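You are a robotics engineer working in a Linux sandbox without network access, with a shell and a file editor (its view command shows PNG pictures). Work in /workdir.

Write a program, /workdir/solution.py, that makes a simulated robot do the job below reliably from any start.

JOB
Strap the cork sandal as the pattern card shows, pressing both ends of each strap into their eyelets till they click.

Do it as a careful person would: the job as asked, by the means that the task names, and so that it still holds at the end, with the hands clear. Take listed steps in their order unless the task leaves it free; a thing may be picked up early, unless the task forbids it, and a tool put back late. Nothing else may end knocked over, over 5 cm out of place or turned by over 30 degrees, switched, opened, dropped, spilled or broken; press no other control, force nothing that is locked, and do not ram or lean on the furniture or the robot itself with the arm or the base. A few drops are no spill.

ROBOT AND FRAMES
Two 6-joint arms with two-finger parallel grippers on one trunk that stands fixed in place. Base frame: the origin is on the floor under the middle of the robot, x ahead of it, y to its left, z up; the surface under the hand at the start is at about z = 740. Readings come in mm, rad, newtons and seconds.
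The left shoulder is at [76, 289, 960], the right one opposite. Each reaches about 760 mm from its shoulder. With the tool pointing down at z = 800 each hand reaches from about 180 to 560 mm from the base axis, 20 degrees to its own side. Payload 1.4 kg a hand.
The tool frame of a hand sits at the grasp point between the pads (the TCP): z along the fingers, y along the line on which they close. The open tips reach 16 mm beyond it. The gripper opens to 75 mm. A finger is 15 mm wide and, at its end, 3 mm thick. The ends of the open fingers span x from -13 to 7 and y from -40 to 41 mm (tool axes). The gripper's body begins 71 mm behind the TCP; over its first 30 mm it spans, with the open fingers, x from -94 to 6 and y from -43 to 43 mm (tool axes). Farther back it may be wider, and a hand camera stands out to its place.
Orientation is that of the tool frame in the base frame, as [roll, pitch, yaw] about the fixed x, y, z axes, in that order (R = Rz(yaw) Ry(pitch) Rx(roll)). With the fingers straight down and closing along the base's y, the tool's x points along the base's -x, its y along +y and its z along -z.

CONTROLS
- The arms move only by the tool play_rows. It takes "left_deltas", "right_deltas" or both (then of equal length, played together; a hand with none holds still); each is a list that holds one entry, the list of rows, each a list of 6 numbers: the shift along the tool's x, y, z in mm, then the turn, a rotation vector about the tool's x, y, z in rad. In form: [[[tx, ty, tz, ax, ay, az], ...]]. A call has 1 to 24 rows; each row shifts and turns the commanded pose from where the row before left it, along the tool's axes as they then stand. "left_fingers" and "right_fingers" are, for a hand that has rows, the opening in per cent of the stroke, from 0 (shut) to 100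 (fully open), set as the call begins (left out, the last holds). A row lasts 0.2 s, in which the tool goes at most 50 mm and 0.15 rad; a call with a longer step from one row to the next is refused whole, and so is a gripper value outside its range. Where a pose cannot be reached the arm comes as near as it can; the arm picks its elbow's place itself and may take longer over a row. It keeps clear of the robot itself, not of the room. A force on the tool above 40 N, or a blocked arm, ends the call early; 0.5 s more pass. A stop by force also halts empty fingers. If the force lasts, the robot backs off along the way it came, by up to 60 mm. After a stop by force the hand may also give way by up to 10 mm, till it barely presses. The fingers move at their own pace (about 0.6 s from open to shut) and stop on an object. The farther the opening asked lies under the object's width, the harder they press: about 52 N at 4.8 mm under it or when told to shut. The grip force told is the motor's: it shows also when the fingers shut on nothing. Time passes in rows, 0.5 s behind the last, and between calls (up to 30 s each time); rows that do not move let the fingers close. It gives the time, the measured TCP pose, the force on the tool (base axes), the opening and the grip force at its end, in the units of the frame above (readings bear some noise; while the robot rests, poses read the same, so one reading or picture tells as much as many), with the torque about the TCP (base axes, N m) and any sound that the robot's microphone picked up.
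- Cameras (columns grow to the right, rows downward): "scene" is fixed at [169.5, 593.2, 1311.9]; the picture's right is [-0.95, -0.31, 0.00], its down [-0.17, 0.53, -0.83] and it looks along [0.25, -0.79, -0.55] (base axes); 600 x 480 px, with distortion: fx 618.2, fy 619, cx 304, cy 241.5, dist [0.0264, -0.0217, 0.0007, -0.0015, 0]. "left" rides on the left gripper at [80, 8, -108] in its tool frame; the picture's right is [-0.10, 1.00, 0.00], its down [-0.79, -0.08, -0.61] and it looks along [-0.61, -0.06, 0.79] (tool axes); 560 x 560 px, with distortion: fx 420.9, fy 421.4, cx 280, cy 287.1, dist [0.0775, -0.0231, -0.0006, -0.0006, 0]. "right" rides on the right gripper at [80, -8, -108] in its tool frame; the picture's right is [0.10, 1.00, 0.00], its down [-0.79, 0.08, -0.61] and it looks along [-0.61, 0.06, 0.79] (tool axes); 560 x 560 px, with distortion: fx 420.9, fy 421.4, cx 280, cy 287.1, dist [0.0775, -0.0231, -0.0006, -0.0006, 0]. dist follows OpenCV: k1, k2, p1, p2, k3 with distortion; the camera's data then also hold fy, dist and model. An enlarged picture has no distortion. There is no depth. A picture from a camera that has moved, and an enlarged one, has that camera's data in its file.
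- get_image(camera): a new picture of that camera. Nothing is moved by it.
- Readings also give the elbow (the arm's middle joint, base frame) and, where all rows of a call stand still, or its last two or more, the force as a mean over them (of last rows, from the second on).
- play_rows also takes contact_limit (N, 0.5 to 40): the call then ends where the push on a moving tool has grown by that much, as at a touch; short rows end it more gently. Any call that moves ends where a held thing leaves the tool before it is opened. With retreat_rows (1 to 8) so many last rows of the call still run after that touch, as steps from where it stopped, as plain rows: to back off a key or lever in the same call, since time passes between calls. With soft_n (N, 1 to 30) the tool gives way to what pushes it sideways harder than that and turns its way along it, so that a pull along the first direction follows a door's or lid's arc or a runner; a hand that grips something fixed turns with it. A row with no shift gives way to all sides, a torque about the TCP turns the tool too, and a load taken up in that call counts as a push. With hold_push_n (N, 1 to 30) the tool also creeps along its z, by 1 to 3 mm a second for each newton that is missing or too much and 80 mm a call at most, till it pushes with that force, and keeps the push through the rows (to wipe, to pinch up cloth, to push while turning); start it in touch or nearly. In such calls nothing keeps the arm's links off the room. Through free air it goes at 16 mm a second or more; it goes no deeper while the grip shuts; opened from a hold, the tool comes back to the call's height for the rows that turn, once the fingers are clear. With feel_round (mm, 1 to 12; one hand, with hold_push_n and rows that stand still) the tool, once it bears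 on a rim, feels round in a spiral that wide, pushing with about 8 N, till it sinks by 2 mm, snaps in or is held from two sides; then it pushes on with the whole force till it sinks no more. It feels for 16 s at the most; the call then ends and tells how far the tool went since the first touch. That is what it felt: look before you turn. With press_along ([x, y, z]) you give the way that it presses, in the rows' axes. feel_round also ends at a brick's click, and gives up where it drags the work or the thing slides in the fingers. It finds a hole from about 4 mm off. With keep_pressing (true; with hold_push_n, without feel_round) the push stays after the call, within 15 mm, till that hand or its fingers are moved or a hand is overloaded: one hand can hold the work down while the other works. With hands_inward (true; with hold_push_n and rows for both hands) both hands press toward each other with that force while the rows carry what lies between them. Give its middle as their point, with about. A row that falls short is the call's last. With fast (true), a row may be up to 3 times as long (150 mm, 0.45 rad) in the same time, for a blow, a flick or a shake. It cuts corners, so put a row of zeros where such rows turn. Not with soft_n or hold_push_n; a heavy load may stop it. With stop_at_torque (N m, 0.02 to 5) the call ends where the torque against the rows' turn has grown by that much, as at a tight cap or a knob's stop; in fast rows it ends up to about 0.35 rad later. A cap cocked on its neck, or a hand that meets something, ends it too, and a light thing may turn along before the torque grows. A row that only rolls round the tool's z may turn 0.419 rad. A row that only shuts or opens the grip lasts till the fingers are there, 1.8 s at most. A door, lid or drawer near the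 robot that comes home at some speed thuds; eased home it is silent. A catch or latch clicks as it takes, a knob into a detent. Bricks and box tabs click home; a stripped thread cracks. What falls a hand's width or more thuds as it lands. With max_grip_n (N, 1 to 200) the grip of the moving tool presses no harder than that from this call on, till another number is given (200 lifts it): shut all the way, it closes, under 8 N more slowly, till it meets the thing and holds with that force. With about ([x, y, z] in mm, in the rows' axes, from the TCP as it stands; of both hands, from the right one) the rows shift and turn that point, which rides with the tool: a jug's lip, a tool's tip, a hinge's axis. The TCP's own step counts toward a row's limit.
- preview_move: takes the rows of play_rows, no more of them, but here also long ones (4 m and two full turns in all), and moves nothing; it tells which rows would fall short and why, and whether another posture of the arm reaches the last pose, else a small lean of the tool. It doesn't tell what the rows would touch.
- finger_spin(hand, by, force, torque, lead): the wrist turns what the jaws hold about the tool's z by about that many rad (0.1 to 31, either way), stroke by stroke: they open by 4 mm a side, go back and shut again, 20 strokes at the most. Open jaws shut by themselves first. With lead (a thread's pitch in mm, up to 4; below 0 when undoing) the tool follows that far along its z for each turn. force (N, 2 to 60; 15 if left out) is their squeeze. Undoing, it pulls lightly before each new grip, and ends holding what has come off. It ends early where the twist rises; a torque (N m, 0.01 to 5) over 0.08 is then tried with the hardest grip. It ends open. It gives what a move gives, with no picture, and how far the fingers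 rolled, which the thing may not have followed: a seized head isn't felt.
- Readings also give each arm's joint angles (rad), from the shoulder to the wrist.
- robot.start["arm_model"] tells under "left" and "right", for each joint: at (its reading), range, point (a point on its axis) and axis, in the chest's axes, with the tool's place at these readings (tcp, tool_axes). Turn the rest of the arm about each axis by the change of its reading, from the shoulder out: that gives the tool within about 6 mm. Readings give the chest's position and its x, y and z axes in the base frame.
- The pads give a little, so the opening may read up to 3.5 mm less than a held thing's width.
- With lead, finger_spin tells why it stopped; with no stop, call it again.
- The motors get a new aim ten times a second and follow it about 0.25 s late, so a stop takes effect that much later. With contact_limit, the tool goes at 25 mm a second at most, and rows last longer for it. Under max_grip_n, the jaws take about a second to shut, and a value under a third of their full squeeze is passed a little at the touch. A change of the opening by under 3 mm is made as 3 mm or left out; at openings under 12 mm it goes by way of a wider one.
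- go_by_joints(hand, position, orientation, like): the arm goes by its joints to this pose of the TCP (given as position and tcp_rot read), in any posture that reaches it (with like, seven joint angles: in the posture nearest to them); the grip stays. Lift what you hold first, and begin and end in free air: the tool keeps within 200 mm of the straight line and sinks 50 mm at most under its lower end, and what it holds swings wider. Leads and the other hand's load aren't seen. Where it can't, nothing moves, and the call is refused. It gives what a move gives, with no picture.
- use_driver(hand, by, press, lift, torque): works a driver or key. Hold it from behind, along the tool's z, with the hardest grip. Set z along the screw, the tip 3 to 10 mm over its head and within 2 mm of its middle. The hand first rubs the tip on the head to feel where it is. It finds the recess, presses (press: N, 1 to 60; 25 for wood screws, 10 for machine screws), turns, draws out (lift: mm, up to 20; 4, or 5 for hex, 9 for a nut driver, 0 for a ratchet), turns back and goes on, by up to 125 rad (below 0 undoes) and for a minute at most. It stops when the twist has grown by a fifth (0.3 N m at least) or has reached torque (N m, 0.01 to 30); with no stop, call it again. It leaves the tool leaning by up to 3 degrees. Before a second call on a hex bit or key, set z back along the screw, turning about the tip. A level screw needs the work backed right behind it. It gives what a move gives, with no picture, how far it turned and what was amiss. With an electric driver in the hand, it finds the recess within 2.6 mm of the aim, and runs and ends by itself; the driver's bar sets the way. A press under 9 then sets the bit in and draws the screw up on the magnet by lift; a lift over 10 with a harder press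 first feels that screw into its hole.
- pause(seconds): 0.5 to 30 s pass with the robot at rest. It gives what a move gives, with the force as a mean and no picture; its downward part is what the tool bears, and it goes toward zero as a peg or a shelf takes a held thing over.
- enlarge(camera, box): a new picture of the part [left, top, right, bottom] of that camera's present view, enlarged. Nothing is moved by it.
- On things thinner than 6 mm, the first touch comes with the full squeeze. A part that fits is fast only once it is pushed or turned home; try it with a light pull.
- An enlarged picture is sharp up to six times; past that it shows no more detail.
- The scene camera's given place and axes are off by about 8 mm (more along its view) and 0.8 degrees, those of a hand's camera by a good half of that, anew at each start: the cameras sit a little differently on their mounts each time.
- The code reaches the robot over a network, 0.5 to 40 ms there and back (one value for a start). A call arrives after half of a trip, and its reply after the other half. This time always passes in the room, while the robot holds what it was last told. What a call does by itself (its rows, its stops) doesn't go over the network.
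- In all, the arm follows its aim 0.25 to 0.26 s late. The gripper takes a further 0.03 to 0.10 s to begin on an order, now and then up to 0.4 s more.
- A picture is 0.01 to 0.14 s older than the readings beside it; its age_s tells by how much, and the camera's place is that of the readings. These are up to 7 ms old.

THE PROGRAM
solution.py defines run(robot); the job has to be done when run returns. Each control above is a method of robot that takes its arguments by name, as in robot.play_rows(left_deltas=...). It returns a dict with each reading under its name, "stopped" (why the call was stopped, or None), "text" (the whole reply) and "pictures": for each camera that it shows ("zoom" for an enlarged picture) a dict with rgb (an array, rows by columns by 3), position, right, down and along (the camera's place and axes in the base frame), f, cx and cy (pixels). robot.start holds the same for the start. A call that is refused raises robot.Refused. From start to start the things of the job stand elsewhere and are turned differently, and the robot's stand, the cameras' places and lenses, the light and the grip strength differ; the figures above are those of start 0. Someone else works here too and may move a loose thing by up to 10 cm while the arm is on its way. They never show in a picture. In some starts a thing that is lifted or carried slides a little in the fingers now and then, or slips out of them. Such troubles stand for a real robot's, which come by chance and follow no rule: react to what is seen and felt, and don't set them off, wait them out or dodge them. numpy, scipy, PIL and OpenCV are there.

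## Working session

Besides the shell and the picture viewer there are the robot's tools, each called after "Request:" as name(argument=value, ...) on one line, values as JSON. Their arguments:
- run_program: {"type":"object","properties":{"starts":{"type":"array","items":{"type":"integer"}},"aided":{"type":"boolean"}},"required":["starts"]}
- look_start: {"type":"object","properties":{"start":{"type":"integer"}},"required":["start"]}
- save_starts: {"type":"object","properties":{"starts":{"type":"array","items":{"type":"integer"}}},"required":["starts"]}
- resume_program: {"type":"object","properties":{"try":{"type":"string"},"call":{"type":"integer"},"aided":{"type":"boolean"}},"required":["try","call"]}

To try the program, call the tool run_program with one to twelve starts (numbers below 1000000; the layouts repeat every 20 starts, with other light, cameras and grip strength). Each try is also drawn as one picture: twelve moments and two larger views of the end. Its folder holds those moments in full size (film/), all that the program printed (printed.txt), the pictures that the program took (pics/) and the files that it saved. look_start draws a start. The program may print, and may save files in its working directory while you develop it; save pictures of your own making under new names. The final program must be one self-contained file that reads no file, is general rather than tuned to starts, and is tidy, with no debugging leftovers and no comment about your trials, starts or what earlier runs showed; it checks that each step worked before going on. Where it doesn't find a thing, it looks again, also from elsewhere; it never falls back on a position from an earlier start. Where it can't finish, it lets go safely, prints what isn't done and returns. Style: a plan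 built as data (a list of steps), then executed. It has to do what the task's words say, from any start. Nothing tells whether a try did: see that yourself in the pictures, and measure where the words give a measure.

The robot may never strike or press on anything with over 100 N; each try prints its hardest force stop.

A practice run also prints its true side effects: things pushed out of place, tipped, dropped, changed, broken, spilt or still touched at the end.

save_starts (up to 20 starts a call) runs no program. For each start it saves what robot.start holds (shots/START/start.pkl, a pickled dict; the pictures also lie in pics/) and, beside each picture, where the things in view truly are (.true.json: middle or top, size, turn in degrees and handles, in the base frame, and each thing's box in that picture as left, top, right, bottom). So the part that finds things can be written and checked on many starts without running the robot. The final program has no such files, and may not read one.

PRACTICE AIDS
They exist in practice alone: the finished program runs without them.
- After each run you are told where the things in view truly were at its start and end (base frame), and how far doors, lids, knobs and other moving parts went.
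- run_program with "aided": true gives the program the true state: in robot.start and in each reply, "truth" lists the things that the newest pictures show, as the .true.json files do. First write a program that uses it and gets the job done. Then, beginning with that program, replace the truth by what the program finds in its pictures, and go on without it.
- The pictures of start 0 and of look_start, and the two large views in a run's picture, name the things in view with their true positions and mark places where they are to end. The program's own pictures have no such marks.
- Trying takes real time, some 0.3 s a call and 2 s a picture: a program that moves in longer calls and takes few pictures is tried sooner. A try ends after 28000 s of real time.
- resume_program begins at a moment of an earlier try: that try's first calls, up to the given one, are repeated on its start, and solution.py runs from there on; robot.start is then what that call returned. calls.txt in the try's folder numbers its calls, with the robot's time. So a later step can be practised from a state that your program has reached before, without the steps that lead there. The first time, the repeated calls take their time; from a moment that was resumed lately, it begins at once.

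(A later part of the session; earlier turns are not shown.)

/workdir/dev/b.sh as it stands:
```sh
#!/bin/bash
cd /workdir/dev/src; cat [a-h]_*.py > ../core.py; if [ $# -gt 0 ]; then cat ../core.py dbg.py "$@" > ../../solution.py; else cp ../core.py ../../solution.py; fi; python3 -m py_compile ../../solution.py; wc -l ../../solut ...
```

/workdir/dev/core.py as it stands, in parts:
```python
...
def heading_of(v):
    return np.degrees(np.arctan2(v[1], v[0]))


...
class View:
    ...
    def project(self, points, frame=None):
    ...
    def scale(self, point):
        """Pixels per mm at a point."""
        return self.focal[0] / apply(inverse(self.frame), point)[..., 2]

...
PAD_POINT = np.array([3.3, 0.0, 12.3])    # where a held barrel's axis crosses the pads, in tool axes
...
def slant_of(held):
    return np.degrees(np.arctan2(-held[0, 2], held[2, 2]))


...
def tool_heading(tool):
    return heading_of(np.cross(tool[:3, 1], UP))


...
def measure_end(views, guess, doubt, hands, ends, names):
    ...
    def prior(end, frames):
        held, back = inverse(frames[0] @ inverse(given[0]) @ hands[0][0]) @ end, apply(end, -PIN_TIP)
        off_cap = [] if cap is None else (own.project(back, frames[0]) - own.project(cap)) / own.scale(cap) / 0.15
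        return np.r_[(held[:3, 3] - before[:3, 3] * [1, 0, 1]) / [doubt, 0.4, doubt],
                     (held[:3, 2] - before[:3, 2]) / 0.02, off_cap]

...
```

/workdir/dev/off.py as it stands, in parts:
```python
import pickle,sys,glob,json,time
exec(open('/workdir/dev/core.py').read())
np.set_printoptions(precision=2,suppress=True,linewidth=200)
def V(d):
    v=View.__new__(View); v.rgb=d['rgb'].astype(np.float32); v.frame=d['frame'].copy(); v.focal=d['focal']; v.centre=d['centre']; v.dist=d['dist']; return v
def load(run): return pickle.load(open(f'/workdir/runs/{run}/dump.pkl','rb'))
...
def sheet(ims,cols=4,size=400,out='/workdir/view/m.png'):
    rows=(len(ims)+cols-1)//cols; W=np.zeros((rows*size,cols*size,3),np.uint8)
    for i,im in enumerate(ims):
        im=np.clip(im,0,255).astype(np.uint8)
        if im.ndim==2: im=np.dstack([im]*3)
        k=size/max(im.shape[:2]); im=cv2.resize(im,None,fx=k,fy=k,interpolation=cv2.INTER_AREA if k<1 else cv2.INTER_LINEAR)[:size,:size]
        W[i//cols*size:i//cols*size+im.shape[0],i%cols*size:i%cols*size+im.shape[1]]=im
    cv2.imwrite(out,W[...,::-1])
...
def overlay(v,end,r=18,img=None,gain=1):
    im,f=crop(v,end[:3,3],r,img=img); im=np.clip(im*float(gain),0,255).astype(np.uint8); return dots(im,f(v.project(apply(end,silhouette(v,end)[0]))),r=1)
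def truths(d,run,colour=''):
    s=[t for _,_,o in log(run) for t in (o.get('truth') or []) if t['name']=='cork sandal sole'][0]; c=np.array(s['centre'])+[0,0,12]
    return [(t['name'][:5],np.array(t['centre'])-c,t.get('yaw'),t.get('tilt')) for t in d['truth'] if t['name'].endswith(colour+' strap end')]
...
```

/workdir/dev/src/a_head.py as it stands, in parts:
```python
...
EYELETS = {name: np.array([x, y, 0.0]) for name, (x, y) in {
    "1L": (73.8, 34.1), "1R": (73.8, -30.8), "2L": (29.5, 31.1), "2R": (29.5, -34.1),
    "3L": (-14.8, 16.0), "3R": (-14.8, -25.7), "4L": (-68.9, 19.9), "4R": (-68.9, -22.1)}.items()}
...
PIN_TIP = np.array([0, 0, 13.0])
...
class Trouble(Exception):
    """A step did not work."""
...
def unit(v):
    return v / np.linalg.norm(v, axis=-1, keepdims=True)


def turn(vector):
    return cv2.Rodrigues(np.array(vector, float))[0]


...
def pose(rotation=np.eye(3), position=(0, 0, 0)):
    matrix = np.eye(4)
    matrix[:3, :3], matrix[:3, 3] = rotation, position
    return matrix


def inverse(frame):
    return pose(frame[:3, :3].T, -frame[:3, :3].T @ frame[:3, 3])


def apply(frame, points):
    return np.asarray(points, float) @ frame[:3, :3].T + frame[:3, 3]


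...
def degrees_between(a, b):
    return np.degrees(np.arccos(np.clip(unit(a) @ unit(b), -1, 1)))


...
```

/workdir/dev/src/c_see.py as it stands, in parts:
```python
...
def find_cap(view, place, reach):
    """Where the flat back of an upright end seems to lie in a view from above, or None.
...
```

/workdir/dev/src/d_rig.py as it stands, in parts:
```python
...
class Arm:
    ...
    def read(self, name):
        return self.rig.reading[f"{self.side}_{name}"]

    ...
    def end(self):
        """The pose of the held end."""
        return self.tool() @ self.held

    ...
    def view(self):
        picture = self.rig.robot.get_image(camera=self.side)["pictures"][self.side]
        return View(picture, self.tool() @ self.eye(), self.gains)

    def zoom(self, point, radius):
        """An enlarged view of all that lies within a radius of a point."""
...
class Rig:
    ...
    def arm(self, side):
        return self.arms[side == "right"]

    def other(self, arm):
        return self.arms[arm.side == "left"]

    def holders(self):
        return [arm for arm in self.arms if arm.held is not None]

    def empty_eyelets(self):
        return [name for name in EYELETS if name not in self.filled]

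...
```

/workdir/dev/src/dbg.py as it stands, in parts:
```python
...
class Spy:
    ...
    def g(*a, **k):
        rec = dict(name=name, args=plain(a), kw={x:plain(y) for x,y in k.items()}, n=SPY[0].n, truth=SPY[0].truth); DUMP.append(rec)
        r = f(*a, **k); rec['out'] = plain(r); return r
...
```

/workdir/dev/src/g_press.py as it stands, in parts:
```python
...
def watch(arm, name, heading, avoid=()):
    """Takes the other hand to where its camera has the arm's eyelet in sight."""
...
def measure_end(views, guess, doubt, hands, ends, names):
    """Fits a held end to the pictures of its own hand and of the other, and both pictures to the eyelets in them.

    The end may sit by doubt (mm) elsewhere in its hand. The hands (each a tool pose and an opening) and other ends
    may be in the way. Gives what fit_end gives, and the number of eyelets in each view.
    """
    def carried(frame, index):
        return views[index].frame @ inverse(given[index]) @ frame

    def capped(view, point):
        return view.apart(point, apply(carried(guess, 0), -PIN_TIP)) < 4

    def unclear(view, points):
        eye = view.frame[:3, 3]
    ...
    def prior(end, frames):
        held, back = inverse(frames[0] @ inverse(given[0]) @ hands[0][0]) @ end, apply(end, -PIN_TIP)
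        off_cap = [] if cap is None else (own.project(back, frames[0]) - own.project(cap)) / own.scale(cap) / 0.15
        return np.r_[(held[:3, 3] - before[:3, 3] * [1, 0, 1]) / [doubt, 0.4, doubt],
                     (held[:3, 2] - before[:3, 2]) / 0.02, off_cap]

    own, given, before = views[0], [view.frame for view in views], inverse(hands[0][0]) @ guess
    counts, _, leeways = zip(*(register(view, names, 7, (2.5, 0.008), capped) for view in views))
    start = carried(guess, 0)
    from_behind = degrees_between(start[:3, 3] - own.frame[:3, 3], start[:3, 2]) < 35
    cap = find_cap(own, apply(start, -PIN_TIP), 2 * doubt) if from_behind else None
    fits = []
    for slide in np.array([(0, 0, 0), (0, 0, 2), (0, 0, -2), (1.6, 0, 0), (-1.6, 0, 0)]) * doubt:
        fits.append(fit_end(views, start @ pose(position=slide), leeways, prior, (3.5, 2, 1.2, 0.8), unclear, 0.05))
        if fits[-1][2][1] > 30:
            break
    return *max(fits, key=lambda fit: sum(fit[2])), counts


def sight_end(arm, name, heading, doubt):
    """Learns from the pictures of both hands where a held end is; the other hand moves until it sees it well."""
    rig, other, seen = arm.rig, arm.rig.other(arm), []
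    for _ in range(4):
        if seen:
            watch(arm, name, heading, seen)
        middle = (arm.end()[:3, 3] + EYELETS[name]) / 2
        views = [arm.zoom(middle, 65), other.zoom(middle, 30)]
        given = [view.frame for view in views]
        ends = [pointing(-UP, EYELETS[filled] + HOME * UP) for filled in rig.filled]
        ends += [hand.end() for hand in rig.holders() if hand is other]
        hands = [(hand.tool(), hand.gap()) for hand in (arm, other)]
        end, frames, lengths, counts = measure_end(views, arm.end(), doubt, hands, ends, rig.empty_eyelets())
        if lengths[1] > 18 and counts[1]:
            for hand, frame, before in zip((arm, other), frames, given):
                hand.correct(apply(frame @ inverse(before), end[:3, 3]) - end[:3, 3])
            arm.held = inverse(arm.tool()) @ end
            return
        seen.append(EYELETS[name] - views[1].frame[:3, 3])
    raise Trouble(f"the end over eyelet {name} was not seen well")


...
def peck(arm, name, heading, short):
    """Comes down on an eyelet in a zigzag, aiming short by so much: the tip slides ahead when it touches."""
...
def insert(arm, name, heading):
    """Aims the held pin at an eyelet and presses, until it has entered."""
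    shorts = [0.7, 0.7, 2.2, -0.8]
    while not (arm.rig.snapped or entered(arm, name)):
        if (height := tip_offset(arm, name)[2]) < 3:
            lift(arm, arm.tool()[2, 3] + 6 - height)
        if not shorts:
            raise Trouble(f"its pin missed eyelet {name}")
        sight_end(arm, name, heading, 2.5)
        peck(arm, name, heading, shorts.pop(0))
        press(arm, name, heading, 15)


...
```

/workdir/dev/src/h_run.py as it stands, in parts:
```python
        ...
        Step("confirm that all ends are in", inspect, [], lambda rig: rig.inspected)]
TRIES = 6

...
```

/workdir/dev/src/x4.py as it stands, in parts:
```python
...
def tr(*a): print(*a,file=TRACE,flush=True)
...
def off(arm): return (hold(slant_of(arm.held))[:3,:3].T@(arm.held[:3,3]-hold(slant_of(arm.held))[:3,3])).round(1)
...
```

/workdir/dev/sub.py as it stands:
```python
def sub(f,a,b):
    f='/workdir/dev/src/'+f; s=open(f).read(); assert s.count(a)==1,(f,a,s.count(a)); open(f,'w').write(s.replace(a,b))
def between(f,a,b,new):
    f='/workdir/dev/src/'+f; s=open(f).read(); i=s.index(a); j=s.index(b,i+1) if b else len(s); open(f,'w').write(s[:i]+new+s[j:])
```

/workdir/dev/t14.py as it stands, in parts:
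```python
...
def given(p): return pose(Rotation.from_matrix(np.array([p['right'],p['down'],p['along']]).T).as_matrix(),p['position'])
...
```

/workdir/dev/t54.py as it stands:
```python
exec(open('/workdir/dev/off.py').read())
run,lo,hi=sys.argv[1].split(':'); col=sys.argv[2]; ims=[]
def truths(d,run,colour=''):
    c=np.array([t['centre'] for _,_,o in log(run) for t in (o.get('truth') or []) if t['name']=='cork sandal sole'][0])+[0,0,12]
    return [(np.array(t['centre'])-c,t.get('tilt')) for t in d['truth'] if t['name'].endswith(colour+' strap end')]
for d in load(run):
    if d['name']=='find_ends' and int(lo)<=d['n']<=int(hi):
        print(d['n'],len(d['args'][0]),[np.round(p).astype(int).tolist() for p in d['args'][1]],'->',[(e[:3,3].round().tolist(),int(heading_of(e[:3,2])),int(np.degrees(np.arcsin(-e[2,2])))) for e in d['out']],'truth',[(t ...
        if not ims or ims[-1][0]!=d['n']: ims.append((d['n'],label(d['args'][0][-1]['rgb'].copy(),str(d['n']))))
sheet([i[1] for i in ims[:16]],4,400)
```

View /workdir/view/m.png

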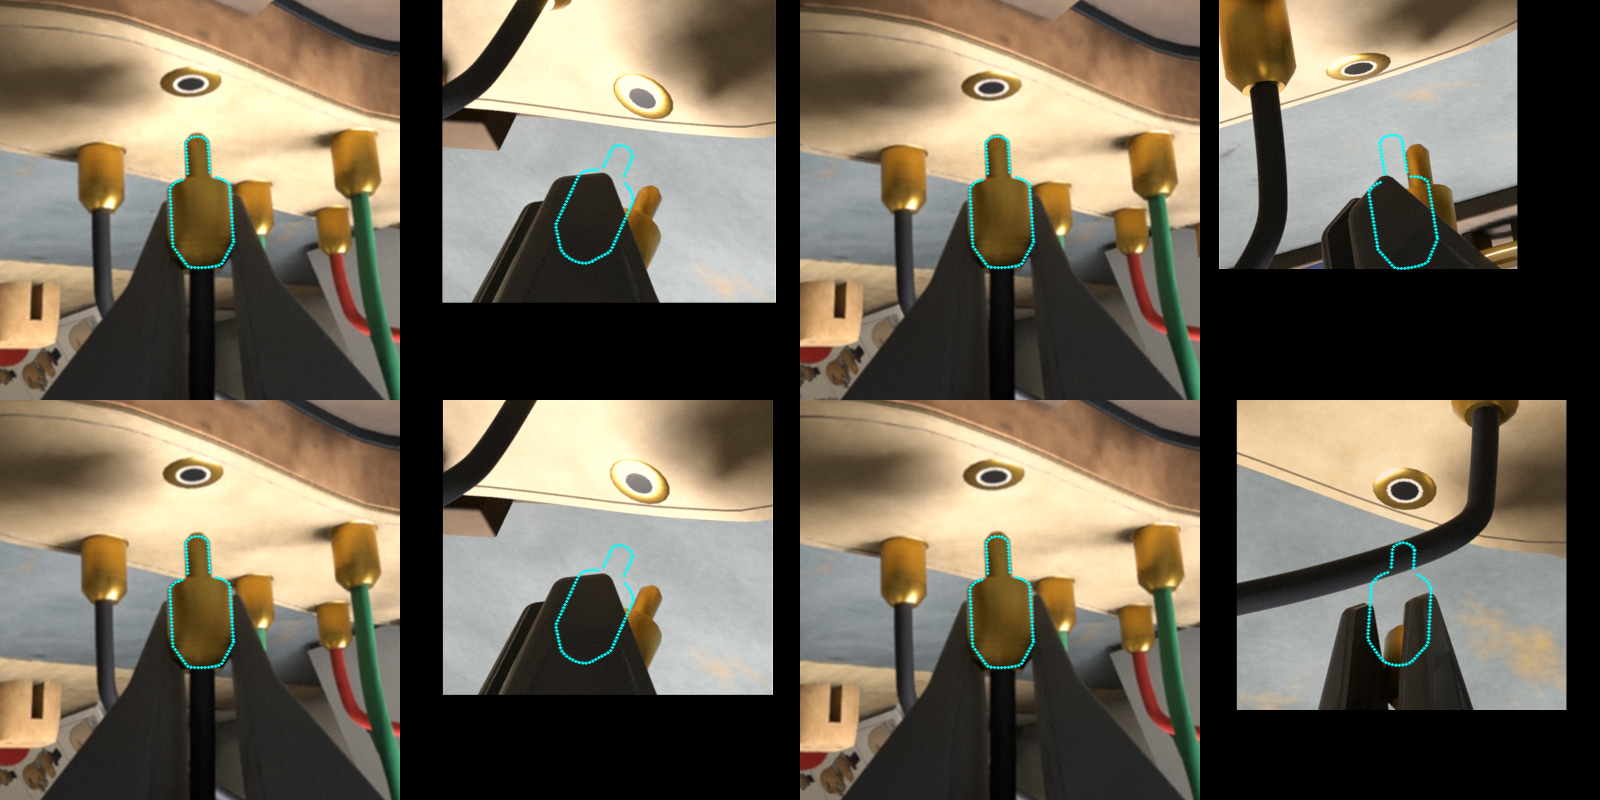

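```bash
cd /workdir; cat > /tmp/ed.py <<'EOF'
exec(open('/workdir/dev/sub.py').read())
sub('g_press.py', """    from_behind = degrees_between(start[:3, 3] - own.frame[:3, 3], start[:3, 2]) < 35
    cap = find_cap(own, apply(start, -PIN_TIP), 2 * doubt) if from_behind else None
    fits = []
    for slide in np.array([(0, 0, 0), (0, 0, 2), (0, 0, -2), (1.6, 0, 0), (-1.6, 0, 0)]) * doubt:
""", """    back = unit(apply(inverse(start), own.frame[:3, 3]))
    from_behind = degrees_between(back, -PIN_TIP) < 35
    cap = find_cap(own, apply(start, -PIN_TIP), min(2 * doubt, 9)) if from_behind else None
    fits = []
    for slide in np.array([(0, 0, 0), (0, 0, 2), (0, 0, -2), (1.6, 0, 0), (-1.6, 0, 0), 2 * back, -2 * back]) * doubt:
""")
sub('g_press.py', """        held, back = inverse(frames[0] @ inverse(given[0]) @ hands[0][0]) @ end, apply(end, -PIN_TIP)
        off_cap = [] if cap is None else (own.project(back, frames[0]) - own.project(cap)) / own.scale(cap) / 0.15
""", """        held, top = inverse(frames[0] @ inverse(given[0]) @ hands[0][0]) @ end, apply(end, -PIN_TIP)
        off_cap = [] if cap is None else (own.project(top, frames[0]) - own.project(cap)) / own.scale(cap) / 0.15
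""")
sub('g_press.py', """    for _ in range(4):
        if seen:
            watch(arm, name, heading, seen)
        middle = (arm.end()[:3, 3] + EYELETS[name]) / 2
        views = [arm.zoom(middle, 65), other.zoom(middle, 30)]
""", """    for wider in (0, 2, 4, 6):
        if seen:
            watch(arm, name, heading, seen)
        middle = (arm.end()[:3, 3] + EYELETS[name]) / 2
        views = [arm.zoom(middle, 65), other.zoom(middle, 30 + 2 * wider)]
""")
sub('g_press.py', "measure_end(views, arm.end(), doubt, hands, ends, rig.empty_eyelets())", "measure_end(views, arm.end(), doubt + wider, hands, ends, rig.empty_eyelets())")
EOF
python3 /tmp/ed.py; dev/b.sh; cat > dev/t70.py <<'EOF'
exec(open('/workdir/dev/off.py').read())
def go(d,doubt):
    a=d['args']; return measure_end([V(v) for v in a[0]],a[1],doubt,[(h[0],h[1]) for h in a[3]],a[4],a[5])
if __name__=='__main__':
  run='046_start3'
  for d in load(run):
    if d['name']=='measure_end' and d['n']>=1077:
        T=min(truths(d,run),key=lambda t:np.linalg.norm(t[1]-d['args'][1][:3,3]))[1]
        print(d['n'],*[(doubt,(o[0][:3,3]-T).round(1).tolist(),np.round(o[2]).tolist()) for doubt in (2.5,4.5,6.5,8.5) for o in [go(d,doubt)]])
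EOF
python3 dev/t70.py
```

```text
1756 ../../solution.py
1077 (2.5, [8.3, -11.3, -3.8], [34.0, 5.0]) (4.5, [0.6, -0.9, 0.9], [44.0, 23.0]) (6.5, [0.5, -0.9, 0.8], [46.0, 24.0]) (8.5, [0.5, -0.9, 0.7], [46.0, 24.0])
1083 (2.5, [3.7, -5.1, -1.2], [39.0, 4.0]) (4.5, [0.5, -0.9, 0.5], [42.0, 29.0]) (6.5, [0.5, -0.8, 0.4], [42.0, 29.0]) (8.5, [0.5, -0.8, 0.4], [44.0, 29.0])
1088 (2.5, [8.9, -12.4, -4.9], [35.0, 6.0]) (4.5, [5.8, -8.0, -3.1], [38.0, 4.0]) (6.5, [0.5, -1.0, 0.2], [47.0, 10.0]) (8.5, [0.5, -1.0, 0.1], [46.0, 10.0])
1093 (2.5, [4.1, -5.8, -2.0], [37.0, 6.0]) (4.5, [4.0, -5.7, -2.0], [34.0, 6.0]) (6.5, [0.4, -0.9, 0.2], [47.0, 8.0]) (8.5, [0.4, -0.9, 0.1], [46.0, 8.0])
1104 (2.5, [2.3, -3.6, -0.3], [43.0, 2.0]) (4.5, [0.3, -0.8, 0.9], [49.0, 23.0]) (6.5, [0.3, -0.8, 0.8], [48.0, 23.0]) (8.5, [0.3, -0.8, 0.8], [48.0, 23.0])
1109 (2.5, [3.6, -5.4, -1.4], [43.0, 4.0]) (4.5, [0.3, -1.0, 0.4], [49.0, 27.0]) (6.5, [0.3, -1.0, 0.3], [50.0, 27.0]) (8.5, [0.3, -1.0, 0.3], [48.0, 26.0])
1116 (2.5, [6.9, -10.1, -4.1], [37.0, 8.0]) (4.5, [3.5, -5.4, -2.0], [45.0, 4.0]) (6.5, [0.2, -0.8, 0.2], [48.0, 9.0]) (8.5, [0.1, -0.8, 0.1], [52.0, 9.0])
1121 (2.5, [5.6, -8.3, -3.4], [36.0, 8.0]) (4.5, [0.6, -1.7, -0.5], [48.0, 6.0]) (6.5, [0.6, -1.6, -0.4], [46.0, 6.0]) (8.5, [0.5, -1.6, -0.5], [48.0, 6.0])
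```

```bash
cd /workdir; cat > dev/t71.py <<'EOF'
exec(open('/workdir/dev/off.py').read())
def go(d,doubt):
    a=d['args']; return measure_end([V(v) for v in a[0]],a[1],doubt,[(h[0],h[1]) for h in a[3]],a[4],a[5])
for run in sys.argv[1:]:
    R=[];
    for d in load(run):
        if d['name']=='measure_end':
            row=[]
            for doubt in (d['args'][2],8.5):
                o=go(d,doubt); row+=[np.linalg.norm(o[0][:3,3]-d['out'][0][:3,3]),o[2][1]]
            R.append([d['n'],d['out'][2][1]]+row)
    R=np.array(R); print(run,len(R),'old fails',(R[:,1]<=18).sum(),'max change same doubt',R[R[:,3]>18,2].max().round(2),'wide',R[R[:,5]>18,4].max().round(2),'fails',(R[:,3]<=18).sum(),(R[:,5]<=18).sum()); print(R[(R[:,2]>0.8)|(R[:,4]>0.8)].round(1))
EOF
(OMP_NUM_THREADS=1 OPENBLAS_NUM_THREADS=1 python3 dev/t71.py 047_start62 047_start64 047_start68 > /tmp/o1 &) ; OMP_NUM_THREADS=1 OPENBLAS_NUM_THREADS=1 timeout 560 python3 dev/t71.py 047_start63 047_start66 047_start61; sleep 10; cat /tmp/o1
```

```text
047_start63 26 old fails 0 max change same doubt 0.14 wide 0.36 fails 0 0
[]
047_start66 26 old fails 1 max change same doubt 0.09 wide 0.14 fails 1 1
[]
047_start61 23 old fails 0 max change same doubt 0.1 wide 0.14 fails 0 0
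[]
```

```bash
sleep 30; cat /tmp/o1
```

```text
047_start62 38 old fails 1 max change same doubt 0.19 wide 7.97 fails 1 1
[[599.   14.    0.1  14.   12.9   8.4]
 [676.   37.1   0.   37.1   8.   39.9]]
047_start64 22 old fails 0 max change same doubt 0.16 wide 0.16 fails 0 0
[]
047_start68 26 old fails 0 max change same doubt 0.27 wide 0.28 fails 0 0
[]
```

```bash
cd /workdir; cat > dev/t72.py <<'EOF'
exec(open('/workdir/dev/off.py').read())
def go(d,doubt):
    a=d['args']; vs=[V(v) for v in a[0]]; return vs,measure_end(vs,a[1],doubt,[(h[0],h[1]) for h in a[3]],a[4],a[5])
ims=[]
for d in load('047_start62'):
    if d['name']=='measure_end' and d['n'] in (599,676):
        for doubt in (d['args'][2],4.5,6.5,8.5):
            vs,o=go(d,doubt); print(d['n'],doubt,(o[0][:3,3]-d['out'][0][:3,3]).round(1),np.round(o[2]),o[3])
            if doubt in (d['args'][2],8.5):
                for v,f in zip(vs,o[1]):
                    v.frame=f; ims.append(overlay(v,o[0],30))
sheet(ims,4,400)
EOF
python3 dev/t72.py; grep -E "^  (599|60[0-9]|676) " runs/047_start62/trace.txt
```

```text
599 2.5 [-0.  0. -0.] [27. 14.] (np.int64(2), np.int64(2))
599 4.5 [-0.  0.  0.] [27. 14.] (np.int64(2), np.int64(2))
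599 6.5 [-4.9  7.2  3.1] [36.  7.] (np.int64(2), np.int64(2))
599 8.5 [-6.9 10.   4.4] [36.  8.] (np.int64(2), np.int64(2))
676 2.5 [ 0. -0. -0.] [ 0. 37.] (np.int64(2), np.int64(1))
676 4.5 [-6.  -4.6  2.5] [ 0. 40.] (np.int64(2), np.int64(1))
676 6.5 [-6.  -4.6  2.5] [ 0. 40.] (np.int64(2), np.int64(1))
676 8.5 [-6.  -4.6  2.5] [ 0. 40.] (np.int64(2), np.int64(1))
  599 3L pred [1.6 0.9 9.5] tip [0.9 3.9 9.2] [-0. -1.] [27. 14.] [2 2] ([-0.2, 5.0, 9.0], 0)
  604 3L pred [1.7 0.8 9.5] tip [0.9 4.  9.1] [-0.  0.] [27. 39.] [2 1] ([0.8, 5.0, 9.0], 0)
  676 4L pred [11.6 19.  11.6] tip [10.9 19.  14.6] [-0.  0.] [ 0. 37.] [2 1] ([10.9, 19.1, 14.0], 0)
```

View /workdir/view/m.png

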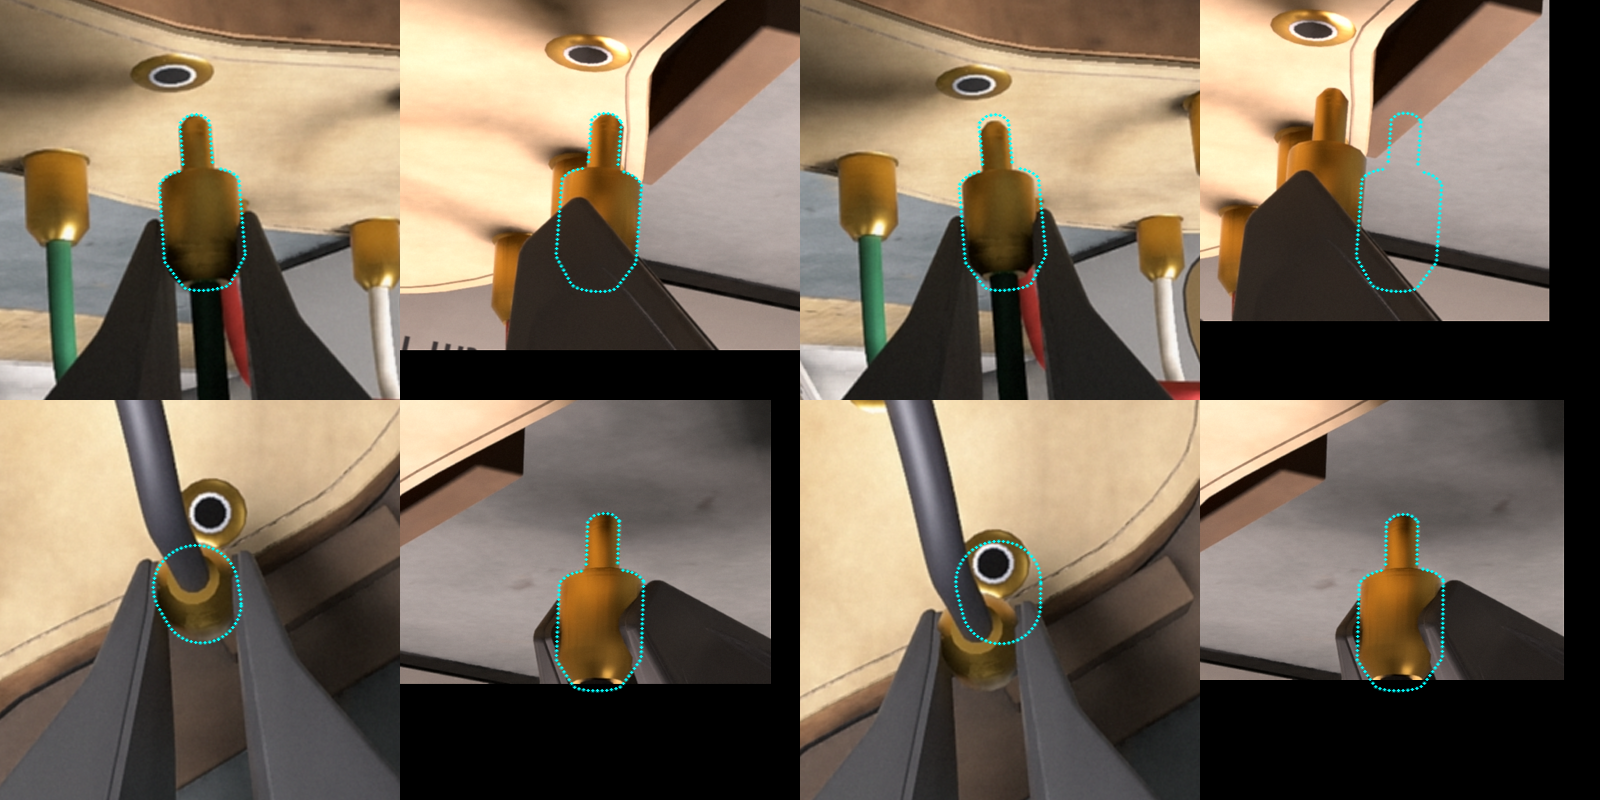

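```bash
cd /workdir; python3 - <<'EOF'
exec(open('/workdir/dev/sub.py').read())
sub('g_press.py', "min(2 * doubt, 9))", "min(2 * doubt, 5))")
EOF
dev/b.sh; python3 dev/t72.py; awk 'length>120{print FILENAME": "FNR": "length": "$0}' dev/src/[a-h]_*.py; sed -n '/green strap.s other end in/,$p' runs/046_start3/trace.txt | head -0; python3 dev/t54.py 046_start3:637:834 black | cut -c1-260
```

```text
1756 ../../solution.py
599 2.5 [-0.  0. -0.] [27. 14.] (np.int64(2), np.int64(2))
599 4.5 [-0.  0.  0.] [27. 14.] (np.int64(2), np.int64(2))
599 6.5 [-4.9  7.2  3.1] [36.  7.] (np.int64(2), np.int64(2))
599 8.5 [-6.9 10.   4.4] [36.  8.] (np.int64(2), np.int64(2))
676 2.5 [ 0. -0. -0.] [ 0. 37.] (np.int64(2), np.int64(1))
676 4.5 [0. 0. 0.] [ 0. 37.] (np.int64(2), np.int64(1))
676 6.5 [0. 0. 0.] [ 0. 37.] (np.int64(2), np.int64(1))
676 8.5 [0. 0. 0.] [ 0. 37.] (np.int64(2), np.int64(1))
651 2 [[-21, 152, 136], [-55, 20, 87], [-17, 167, 147]] -> [([-56.0, 17.0, 86.0], -129, 52)] truth [([-93.0, -46.0, 178.0], 1), ([-57.0, 17.0, 85.0], 40)]
662 2 [[-58, 43, 76]] -> [([-59.0, 40.0, 74.0], -150, 50)] truth [([-116.0, -6.0, 167.0], 1), ([-61.0, 41.0, 74.0], 40)]
745 2 [[-16, 149, 136], [-51, 16, 87]] -> [([-52.0, 13.0, 85.0], -129, 51)] truth [([-90.0, -48.0, 178.0], 1), ([-53.0, 14.0, 85.0], 41)]
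756 2 [[-61, 44, 76]] -> [([-62.0, 43.0, 74.0], -146, 48)] truth [([-119.0, -4.0, 167.0], 1), ([-63.0, 43.0, 74.0], 41)]
```

```bash
cd /workdir; cat > dev/t73.py <<'EOF'
exec(open('/workdir/dev/off.py').read())
def go(d,guess,doubt):
    a=d['args']; vs=[V(v) for v in a[0]]; return measure_end(vs,guess,doubt,[(h[0],h[1]) for h in a[3]],a[4],a[5])
run=sys.argv[1]; D=[d for d in load(run) if d['name']=='measure_end' and d['args'][2]==2.5][:8]
for d in D:
    tool=d['args'][3][0][0]; g=d['args'][1]; row=[]
    for ang,sh in ((8,0),(-8,0),(16,0),(-16,0),(10,4),(-10,-4)):
        M=tool@pose(position=PAD_POINT+[sh,0,0])@pose(turn([0,np.radians(ang),0]))@pose(position=-PAD_POINT)@inverse(tool)
        res=[]
        for doubt in (2.5,4.5):
            o=go(d,M@g,doubt); res.append('%.1f/%d/%d'%(np.linalg.norm(apply(o[0],PIN_TIP)-apply(d['out'][0],PIN_TIP)),degrees_between(o[0][:3,2],d['out'][0][:3,2]),o[2][1]))
            if o[2][1]>18: break
        row.append('>'.join(res))
    print(d['n'],int(slant_of(inverse(tool)@g)),int(d['out'][2][1]),*['%-20s'%r for r in row],flush=True)
EOF
export OMP_NUM_THREADS=1 OPENBLAS_NUM_THREADS=1; (python3 dev/t73.py 047_start64 > /tmp/o1 &) ; timeout 560 python3 dev/t73.py 047_start65; sleep 15; cat /tmp/o1
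```

```text
114 44 39 3.4/7/35             3.5/7/33             6.9/15/34            6.6/15/31            4.5/9/36             4.4/10/30           
150 -39 39 0.5/3/31             0.6/3/25             3.6/14/10>15.1/14/4  3.3/14/16>3.3/14/14  0.7/4/27             1.3/6/18            
225 44 43 3.0/6/40             2.8/6/35             6.1/13/28            5.8/13/24            4.3/8/25             3.8/8/32            
265 -39 35 0.6/3/28             0.5/3/23             2.8/12/13>8.9/15/9   2.7/13/10>2.8/14/10  0.9/4/23             0.9/5/12>0.9/5/11   
334 45 38 3.2/7/32             2.6/5/30             6.4/14/30            5.9/13/21            4.2/9/30             3.5/7/25            
366 -42 24 0.5/3/19             1.6/6/11>1.6/6/11    0.9/13/8>1.0/13/8    4.2/15/6>1.4/15/5    0.8/5/14>0.8/5/14    2.2/8/11>2.2/8/10   
440 44 47 2.7/6/47             2.9/6/40             5.8/12/30            6.1/14/26            3.7/8/44             3.7/8/32            
484 -47 35 0.4/3/30             0.3/2/34             3.7/15/11>3.7/16/11  3.1/14/11>3.2/14/11  1.2/5/18             1.4/6/16>1.3/6/18   
114 44 46 2.8/6/44             3.1/6/37             6.1/13/35            6.4/14/28            3.9/8/39             4.0/8/35            
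152 -46 42 0.4/2/35             0.4/2/34             4.4/15/11>4.4/15/11  3.5/15/14>3.4/14/12  0.7/4/32             1.1/5/21            
241 45 37 3.4/7/33             3.1/6/30             7.1/15/34            6.6/14/28            4.6/10/34            4.1/8/29            
281 -40 35 0.6/3/26             0.4/3/26             6.1/15/9>14.6/15/12  1.0/12/11>0.9/13/14  1.0/5/18             1.0/4/16>0.8/5/15   
351 44 34 3.1/6/37             2.7/6/32             6.4/14/33            5.9/13/23            4.0/8/31             3.6/7/30            
407 -42 22 0.9/4/11>0.7/4/12    0.9/4/8>4.1/7/6      4.7/15/4>0.6/15/8    3.3/15/6>1.2/15/7    1.6/7/10>13.7/10/4   1.9/7/7>1.9/7/7     
492 44 39 2.8/6/38             3.0/6/29             6.3/14/32            6.3/14/25            3.7/8/37             3.9/8/27            
527 -48 37 0.5/2/30             0.3/2/28             4.0/15/7>3.7/16/10   3.1/14/10>1.5/15/7   0.8/4/23             1.1/6/17>1.1/6/17   
```

```bash
cd /workdir; cat > dev/t74.py <<'EOF'
src=open('/workdir/dev/off.py').read()
core=open('/workdir/dev/core.py').read().replace("(held[:3, 2] - before[:3, 2]) / 0.02, off_cap","(held[:3, 2] - before[:3, 2]) / [SW[0], SW[1], SW[0]], off_cap")
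SW=[0.02,0.02]
exec(src.replace("exec(open('/workdir/dev/core.py').read())","exec(core)"))
def go(d,guess,doubt):
    a=d['args']; vs=[V(v) for v in a[0]]; return measure_end(vs,guess,doubt,[(h[0],h[1]) for h in a[3]],a[4],a[5])
run=sys.argv[1]; D=[d for d in load(run) if d['name']=='measure_end' and d['args'][2]==2.5][:8]
SW[:]=[float(x) for x in sys.argv[2:4]]
for d in D:
    tool=d['args'][3][0][0]; g=d['args'][1]; row=[]
    aside=abs((heading_of(g[:3,3]-d['args'][0][1]['frame'][:3,3])-tool_heading(tool)+90)%180-90)
    for ang,sh in ((0,0),(8,0),(-8,0),(16,0),(-16,0),(10,4),(-10,-4)):
        M=tool@pose(position=PAD_POINT+[sh,0,0])@pose(turn([0,np.radians(ang),0]))@pose(position=-PAD_POINT)@inverse(tool)
        o=go(d,M@g,4.5); row.append('%.1f/%d/%d'%(np.linalg.norm(apply(o[0],PIN_TIP)-apply(d['out'][0],PIN_TIP)),degrees_between(o[0][:3,2],d['out'][0][:3,2]),o[2][1]))
    print(d['n'],int(slant_of(inverse(tool)@g)),'aside',int(aside),int(d['out'][2][1]),*['%-12s'%r for r in row],flush=True)
EOF
export OMP_NUM_THREADS=1 OPENBLAS_NUM_THREADS=1; (python3 dev/t74.py 047_start64 0.15 0.02 > /tmp/o1 &) ; timeout 560 python3 dev/t74.py 047_start65 0.15 0.02; sleep 15; cat /tmp/o1
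```

```text
114 44 aside 8 39 0.5/1/32     0.3/0/36     3.2/7/34     0.7/1/38     3.9/9/30     0.6/1/37     3.7/8/31    
150 -39 aside 74 39 0.1/0/39     0.1/0/39     0.1/0/39     0.1/0/38     0.2/0/36     0.7/2/31     0.1/0/39    
225 44 aside 25 43 0.1/0/47     0.4/0/46     0.1/0/46     0.4/0/45     0.3/0/44     0.2/0/44     0.1/0/44    
265 -39 aside 77 35 0.1/0/35     0.1/0/35     0.1/0/37     0.1/0/35     0.1/0/36     0.2/0/37     0.1/0/37    
334 45 aside 23 38 0.6/1/38     0.4/0/38     0.7/1/38     0.2/0/38     1.0/2/38     0.4/1/39     1.0/2/38    
366 -42 aside 82 24 0.1/0/23     0.2/1/23     0.1/0/23     0.2/1/23     0.1/0/23     0.2/1/23     0.0/0/25    
440 44 aside 25 47 0.3/0/47     0.5/1/47     0.2/0/47     0.6/1/47     0.0/0/47     0.6/1/48     0.0/0/47    
484 -47 aside 76 35 0.0/0/35     0.0/0/35     0.0/0/35     11.8/1/0     0.0/0/35     0.0/0/35     0.2/0/35    
114 44 aside 20 46 0.1/0/46     0.2/0/46     0.2/0/46     0.4/0/47     0.4/0/46     0.4/0/46     0.3/0/46    
152 -46 aside 74 42 0.0/0/42     0.0/0/42     0.0/0/42     12.9/6/7     0.0/0/42     0.1/0/42     0.0/0/42    
241 45 aside 1 37 0.8/1/35     0.6/1/37     1.2/2/36     0.2/0/37     1.4/2/35     0.3/0/37     1.4/2/35    
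281 -40 aside 76 35 0.0/0/35     0.0/0/35     0.0/0/35     0.1/0/35     0.0/0/34     0.1/0/35     0.0/0/35    
351 44 aside 21 34 0.3/0/34     0.2/0/33     0.5/1/34     0.7/1/37     0.6/1/34     0.6/1/37     0.7/1/35    
407 -42 aside 82 22 0.0/0/22     0.0/0/22     0.0/0/22     0.0/0/21     0.0/0/22     0.0/0/22     0.0/0/22    
492 44 aside 23 39 0.3/0/39     0.4/1/39     0.0/0/38     0.6/1/40     0.1/0/38     0.6/1/40     0.1/0/37    
527 -48 aside 82 37 0.2/0/37     0.2/0/37     0.2/0/37     0.2/0/36     0.2/0/37     0.2/0/37     0.2/0/37    
```

```bash
cd /workdir; python3 - <<'EOF'
exec(open('/workdir/dev/sub.py').read())
sub('g_press.py', """        return np.r_[(held[:3, 3] - before[:3, 3] * [1, 0, 1]) / [doubt, 0.4, doubt],
                     (held[:3, 2] - before[:3, 2]) / 0.02, off_cap]
""", """        return np.r_[(held[:3, 3] - before[:3, 3] * [1, 0, 1]) / [doubt, 0.4, doubt],
                     (held[:3, 2] - before[:3, 2]) / [doubt / 40, 0.02, doubt / 40], off_cap]
""")
sub('g_press.py', """    The end may sit by doubt (mm) elsewhere in its hand. The hands (each a tool pose and an opening) and other ends
    may be in the way. Gives what fit_end gives, and the number of eyelets in each view.
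""", """    The end may have slid between the pads by doubt (mm), and tipped as well. The hands (each a tool pose and an
    opening) and other ends may be in the way. Gives what fit_end gives, and the number of eyelets in each view.
""")
sub('g_press.py', """    shorts = [0.7, 0.7, 2.2, -0.8]
""", """    aims = [(0.7, 2.5), (0.7, 4), (2.2, 4), (-0.8, 4)]    # how far short to aim, and the doubt about the hold
""")
sub('g_press.py', """        if not shorts:
            raise Trouble(f"its pin missed eyelet {name}")
        sight_end(arm, name, heading, 2.5)
        peck(arm, name, heading, shorts.pop(0))
""", """        if not aims:
            raise Trouble(f"its pin missed eyelet {name}")
        short, doubt = aims.pop(0)
        sight_end(arm, name, heading, doubt)
        peck(arm, name, heading, short)
""")
sub('h_run.py', "TRIES = 6", "TRIES = 8")
EOF
dev/b.sh; cat > dev/t75.py <<'EOF'
exec(open('/workdir/dev/off.py').read())
def go(d,guess,doubt):
    a=d['args']; vs=[V(v) for v in a[0]]; o=measure_end(vs,guess,doubt,[(h[0],h[1]) for h in a[3]],a[4],a[5])
    return o, a[0][0]['frame']@inverse(o[1][0])@o[0]
run=sys.argv[1]; D=[d for d in load(run) if d['name']=='measure_end' and d['args'][2]==2.5][:9]
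for d in D:
    tool=d['args'][3][0][0]; g=d['args'][1]; row=[]
    aside=abs((heading_of(g[:3,3]-d['args'][0][1]['frame'][:3,3])-tool_heading(tool)+90)%180-90)
    for ang,sh in ((0,0),(8,0),(-8,0),(16,0),(-16,0)):
        M=tool@pose(position=PAD_POINT+[sh,0,0])@pose(turn([0,np.radians(ang),0]))@pose(position=-PAD_POINT)@inverse(tool); G=M@g; res=[]
        for doubt in (2.5,1,4):
            o,N=go(d,G,doubt); res.append('%.1f%s'%(np.linalg.norm(apply(o[0],PIN_TIP)-apply(d['out'][0],PIN_TIP)),'' if o[2][1]>18 else 'x'))
            if o[2][1]>18: G=N
        row.append('>'.join(res))
    print(d['n'],int(slant_of(inverse(tool)@g)),'aside',int(aside),int(d['out'][2][1]),*['%-15s'%r for r in row],flush=True)
EOF
export OMP_NUM_THREADS=1 OPENBLAS_NUM_THREADS=1; (python3 dev/t75.py 047_start64 > /tmp/o1 &) ; timeout 560 python3 dev/t75.py 047_start65; sleep 15; cat /tmp/o1
```

```text
1757 ../../solution.py
114 44 aside 8 39 0.1>0.1>0.1     1.4>1.1>0.2     3.3>3.3>3.6     4.6>4.2>0.9     5.5>5.5>4.5    
150 -39 aside 74 39 0.1>0.1>0.1     0.1>0.1>0.1     0.1>0.1>0.1     0.2>0.1>0.1     0.4>0.1>0.1    
225 44 aside 25 43 0.1>0.1>0.2     0.9>0.7>0.4     0.7>0.4>0.1     1.6>1.2>0.5     1.6>1.2>0.3    
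265 -39 aside 77 35 0.1>0.1>0.1     0.2>0.1>0.1     0.1>0.1>0.1     0.3>0.1>0.1     0.2>0.1>0.1    
334 45 aside 23 38 0.4>0.5>0.6     0.5>0.2>0.4     1.2>1.1>0.7     1.9>1.2>0.3     1.8>1.4>1.0    
366 -42 aside 82 24 0.1>0.1>0.1     0.2>0.2>0.1     0.0>0.1>0.2     0.3>0.2>0.2     0.1>0.1>0.2    
440 44 aside 25 47 0.3>0.3>0.5     1.0>0.9>0.7     0.6>0.3>0.3     1.8>1.5>1.0     1.6>1.1>0.1    
484 -47 aside 76 35 0.0>0.0>0.0     0.0>0.0>0.0     0.0>0.0>0.0     0.1>0.0>0.0     0.1>0.0>0.0    
114 44 aside 20 46 0.0>0.1>0.2     0.8>0.6>0.3     1.0>0.7>0.1     1.7>1.3>0.5     2.1>1.6>0.4    
152 -46 aside 74 42 0.0>0.0>0.1     0.1>0.1>0.1     0.0>0.0>0.1     0.2>0.1>0.1     0.1>0.0>0.0    
241 45 aside 1 37 0.5>0.7>1.0     0.9>0.6>0.7     1.7>1.5>1.1     5.1>4.8>0.1     3.1>2.6>1.3    
281 -40 aside 76 35 0.0>0.0>0.0     0.1>0.0>0.0     0.1>0.0>0.0     0.1>0.1>0.0     0.2>0.0>0.0    
351 44 aside 21 34 0.3>0.3>0.6     1.1>1.0>0.6     1.0>0.9>0.7     2.0>1.5>0.1     1.7>1.5>0.9    
407 -42 aside 82 22 0.0>0.0>0.0     0.1>0.0>0.0     0.1>0.0>0.0     0.1>0.0>0.0     0.1>0.0>0.0    
492 44 aside 23 39 0.2>0.2>0.3     1.0>0.8>0.6     0.7>0.4>0.1     1.9>1.6>0.8     1.8>1.3>0.3    
527 -48 aside 82 37 0.2>0.2>0.2     0.2>0.2>0.2     0.1>0.2>0.2     0.3>0.2>0.2     0.1>0.2>0.2    
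```

```bash
cd /workdir; cat > dev/src/x7.py <<'EOF'

_rng=np.random.default_rng()
def slid(step):
    if step.action.__closure__ is None or "take the" not in step.title: return step
    def act(rig,*a):
        step.action(rig,*a)
        for h in rig.holders():
            ang=_rng.choice([-1,1])*_rng.uniform(8,13); t=_rng.uniform(0,6.3); sh=_rng.uniform(2,4)*np.array([np.cos(t),0,np.sin(t)])
            h.held=pose(position=PAD_POINT+sh)@pose(turn([0,np.radians(ang),0]))@pose(position=-PAD_POINT)@h.held
            tr('SLIDE',h.side,round(ang),sh.round(1))
    return step._replace(action=act)
PLAN=[slid(s) for s in PLAN]
EOF
dev/b.sh x4.py x7.py
```

```text
1837 ../../solution.py
```

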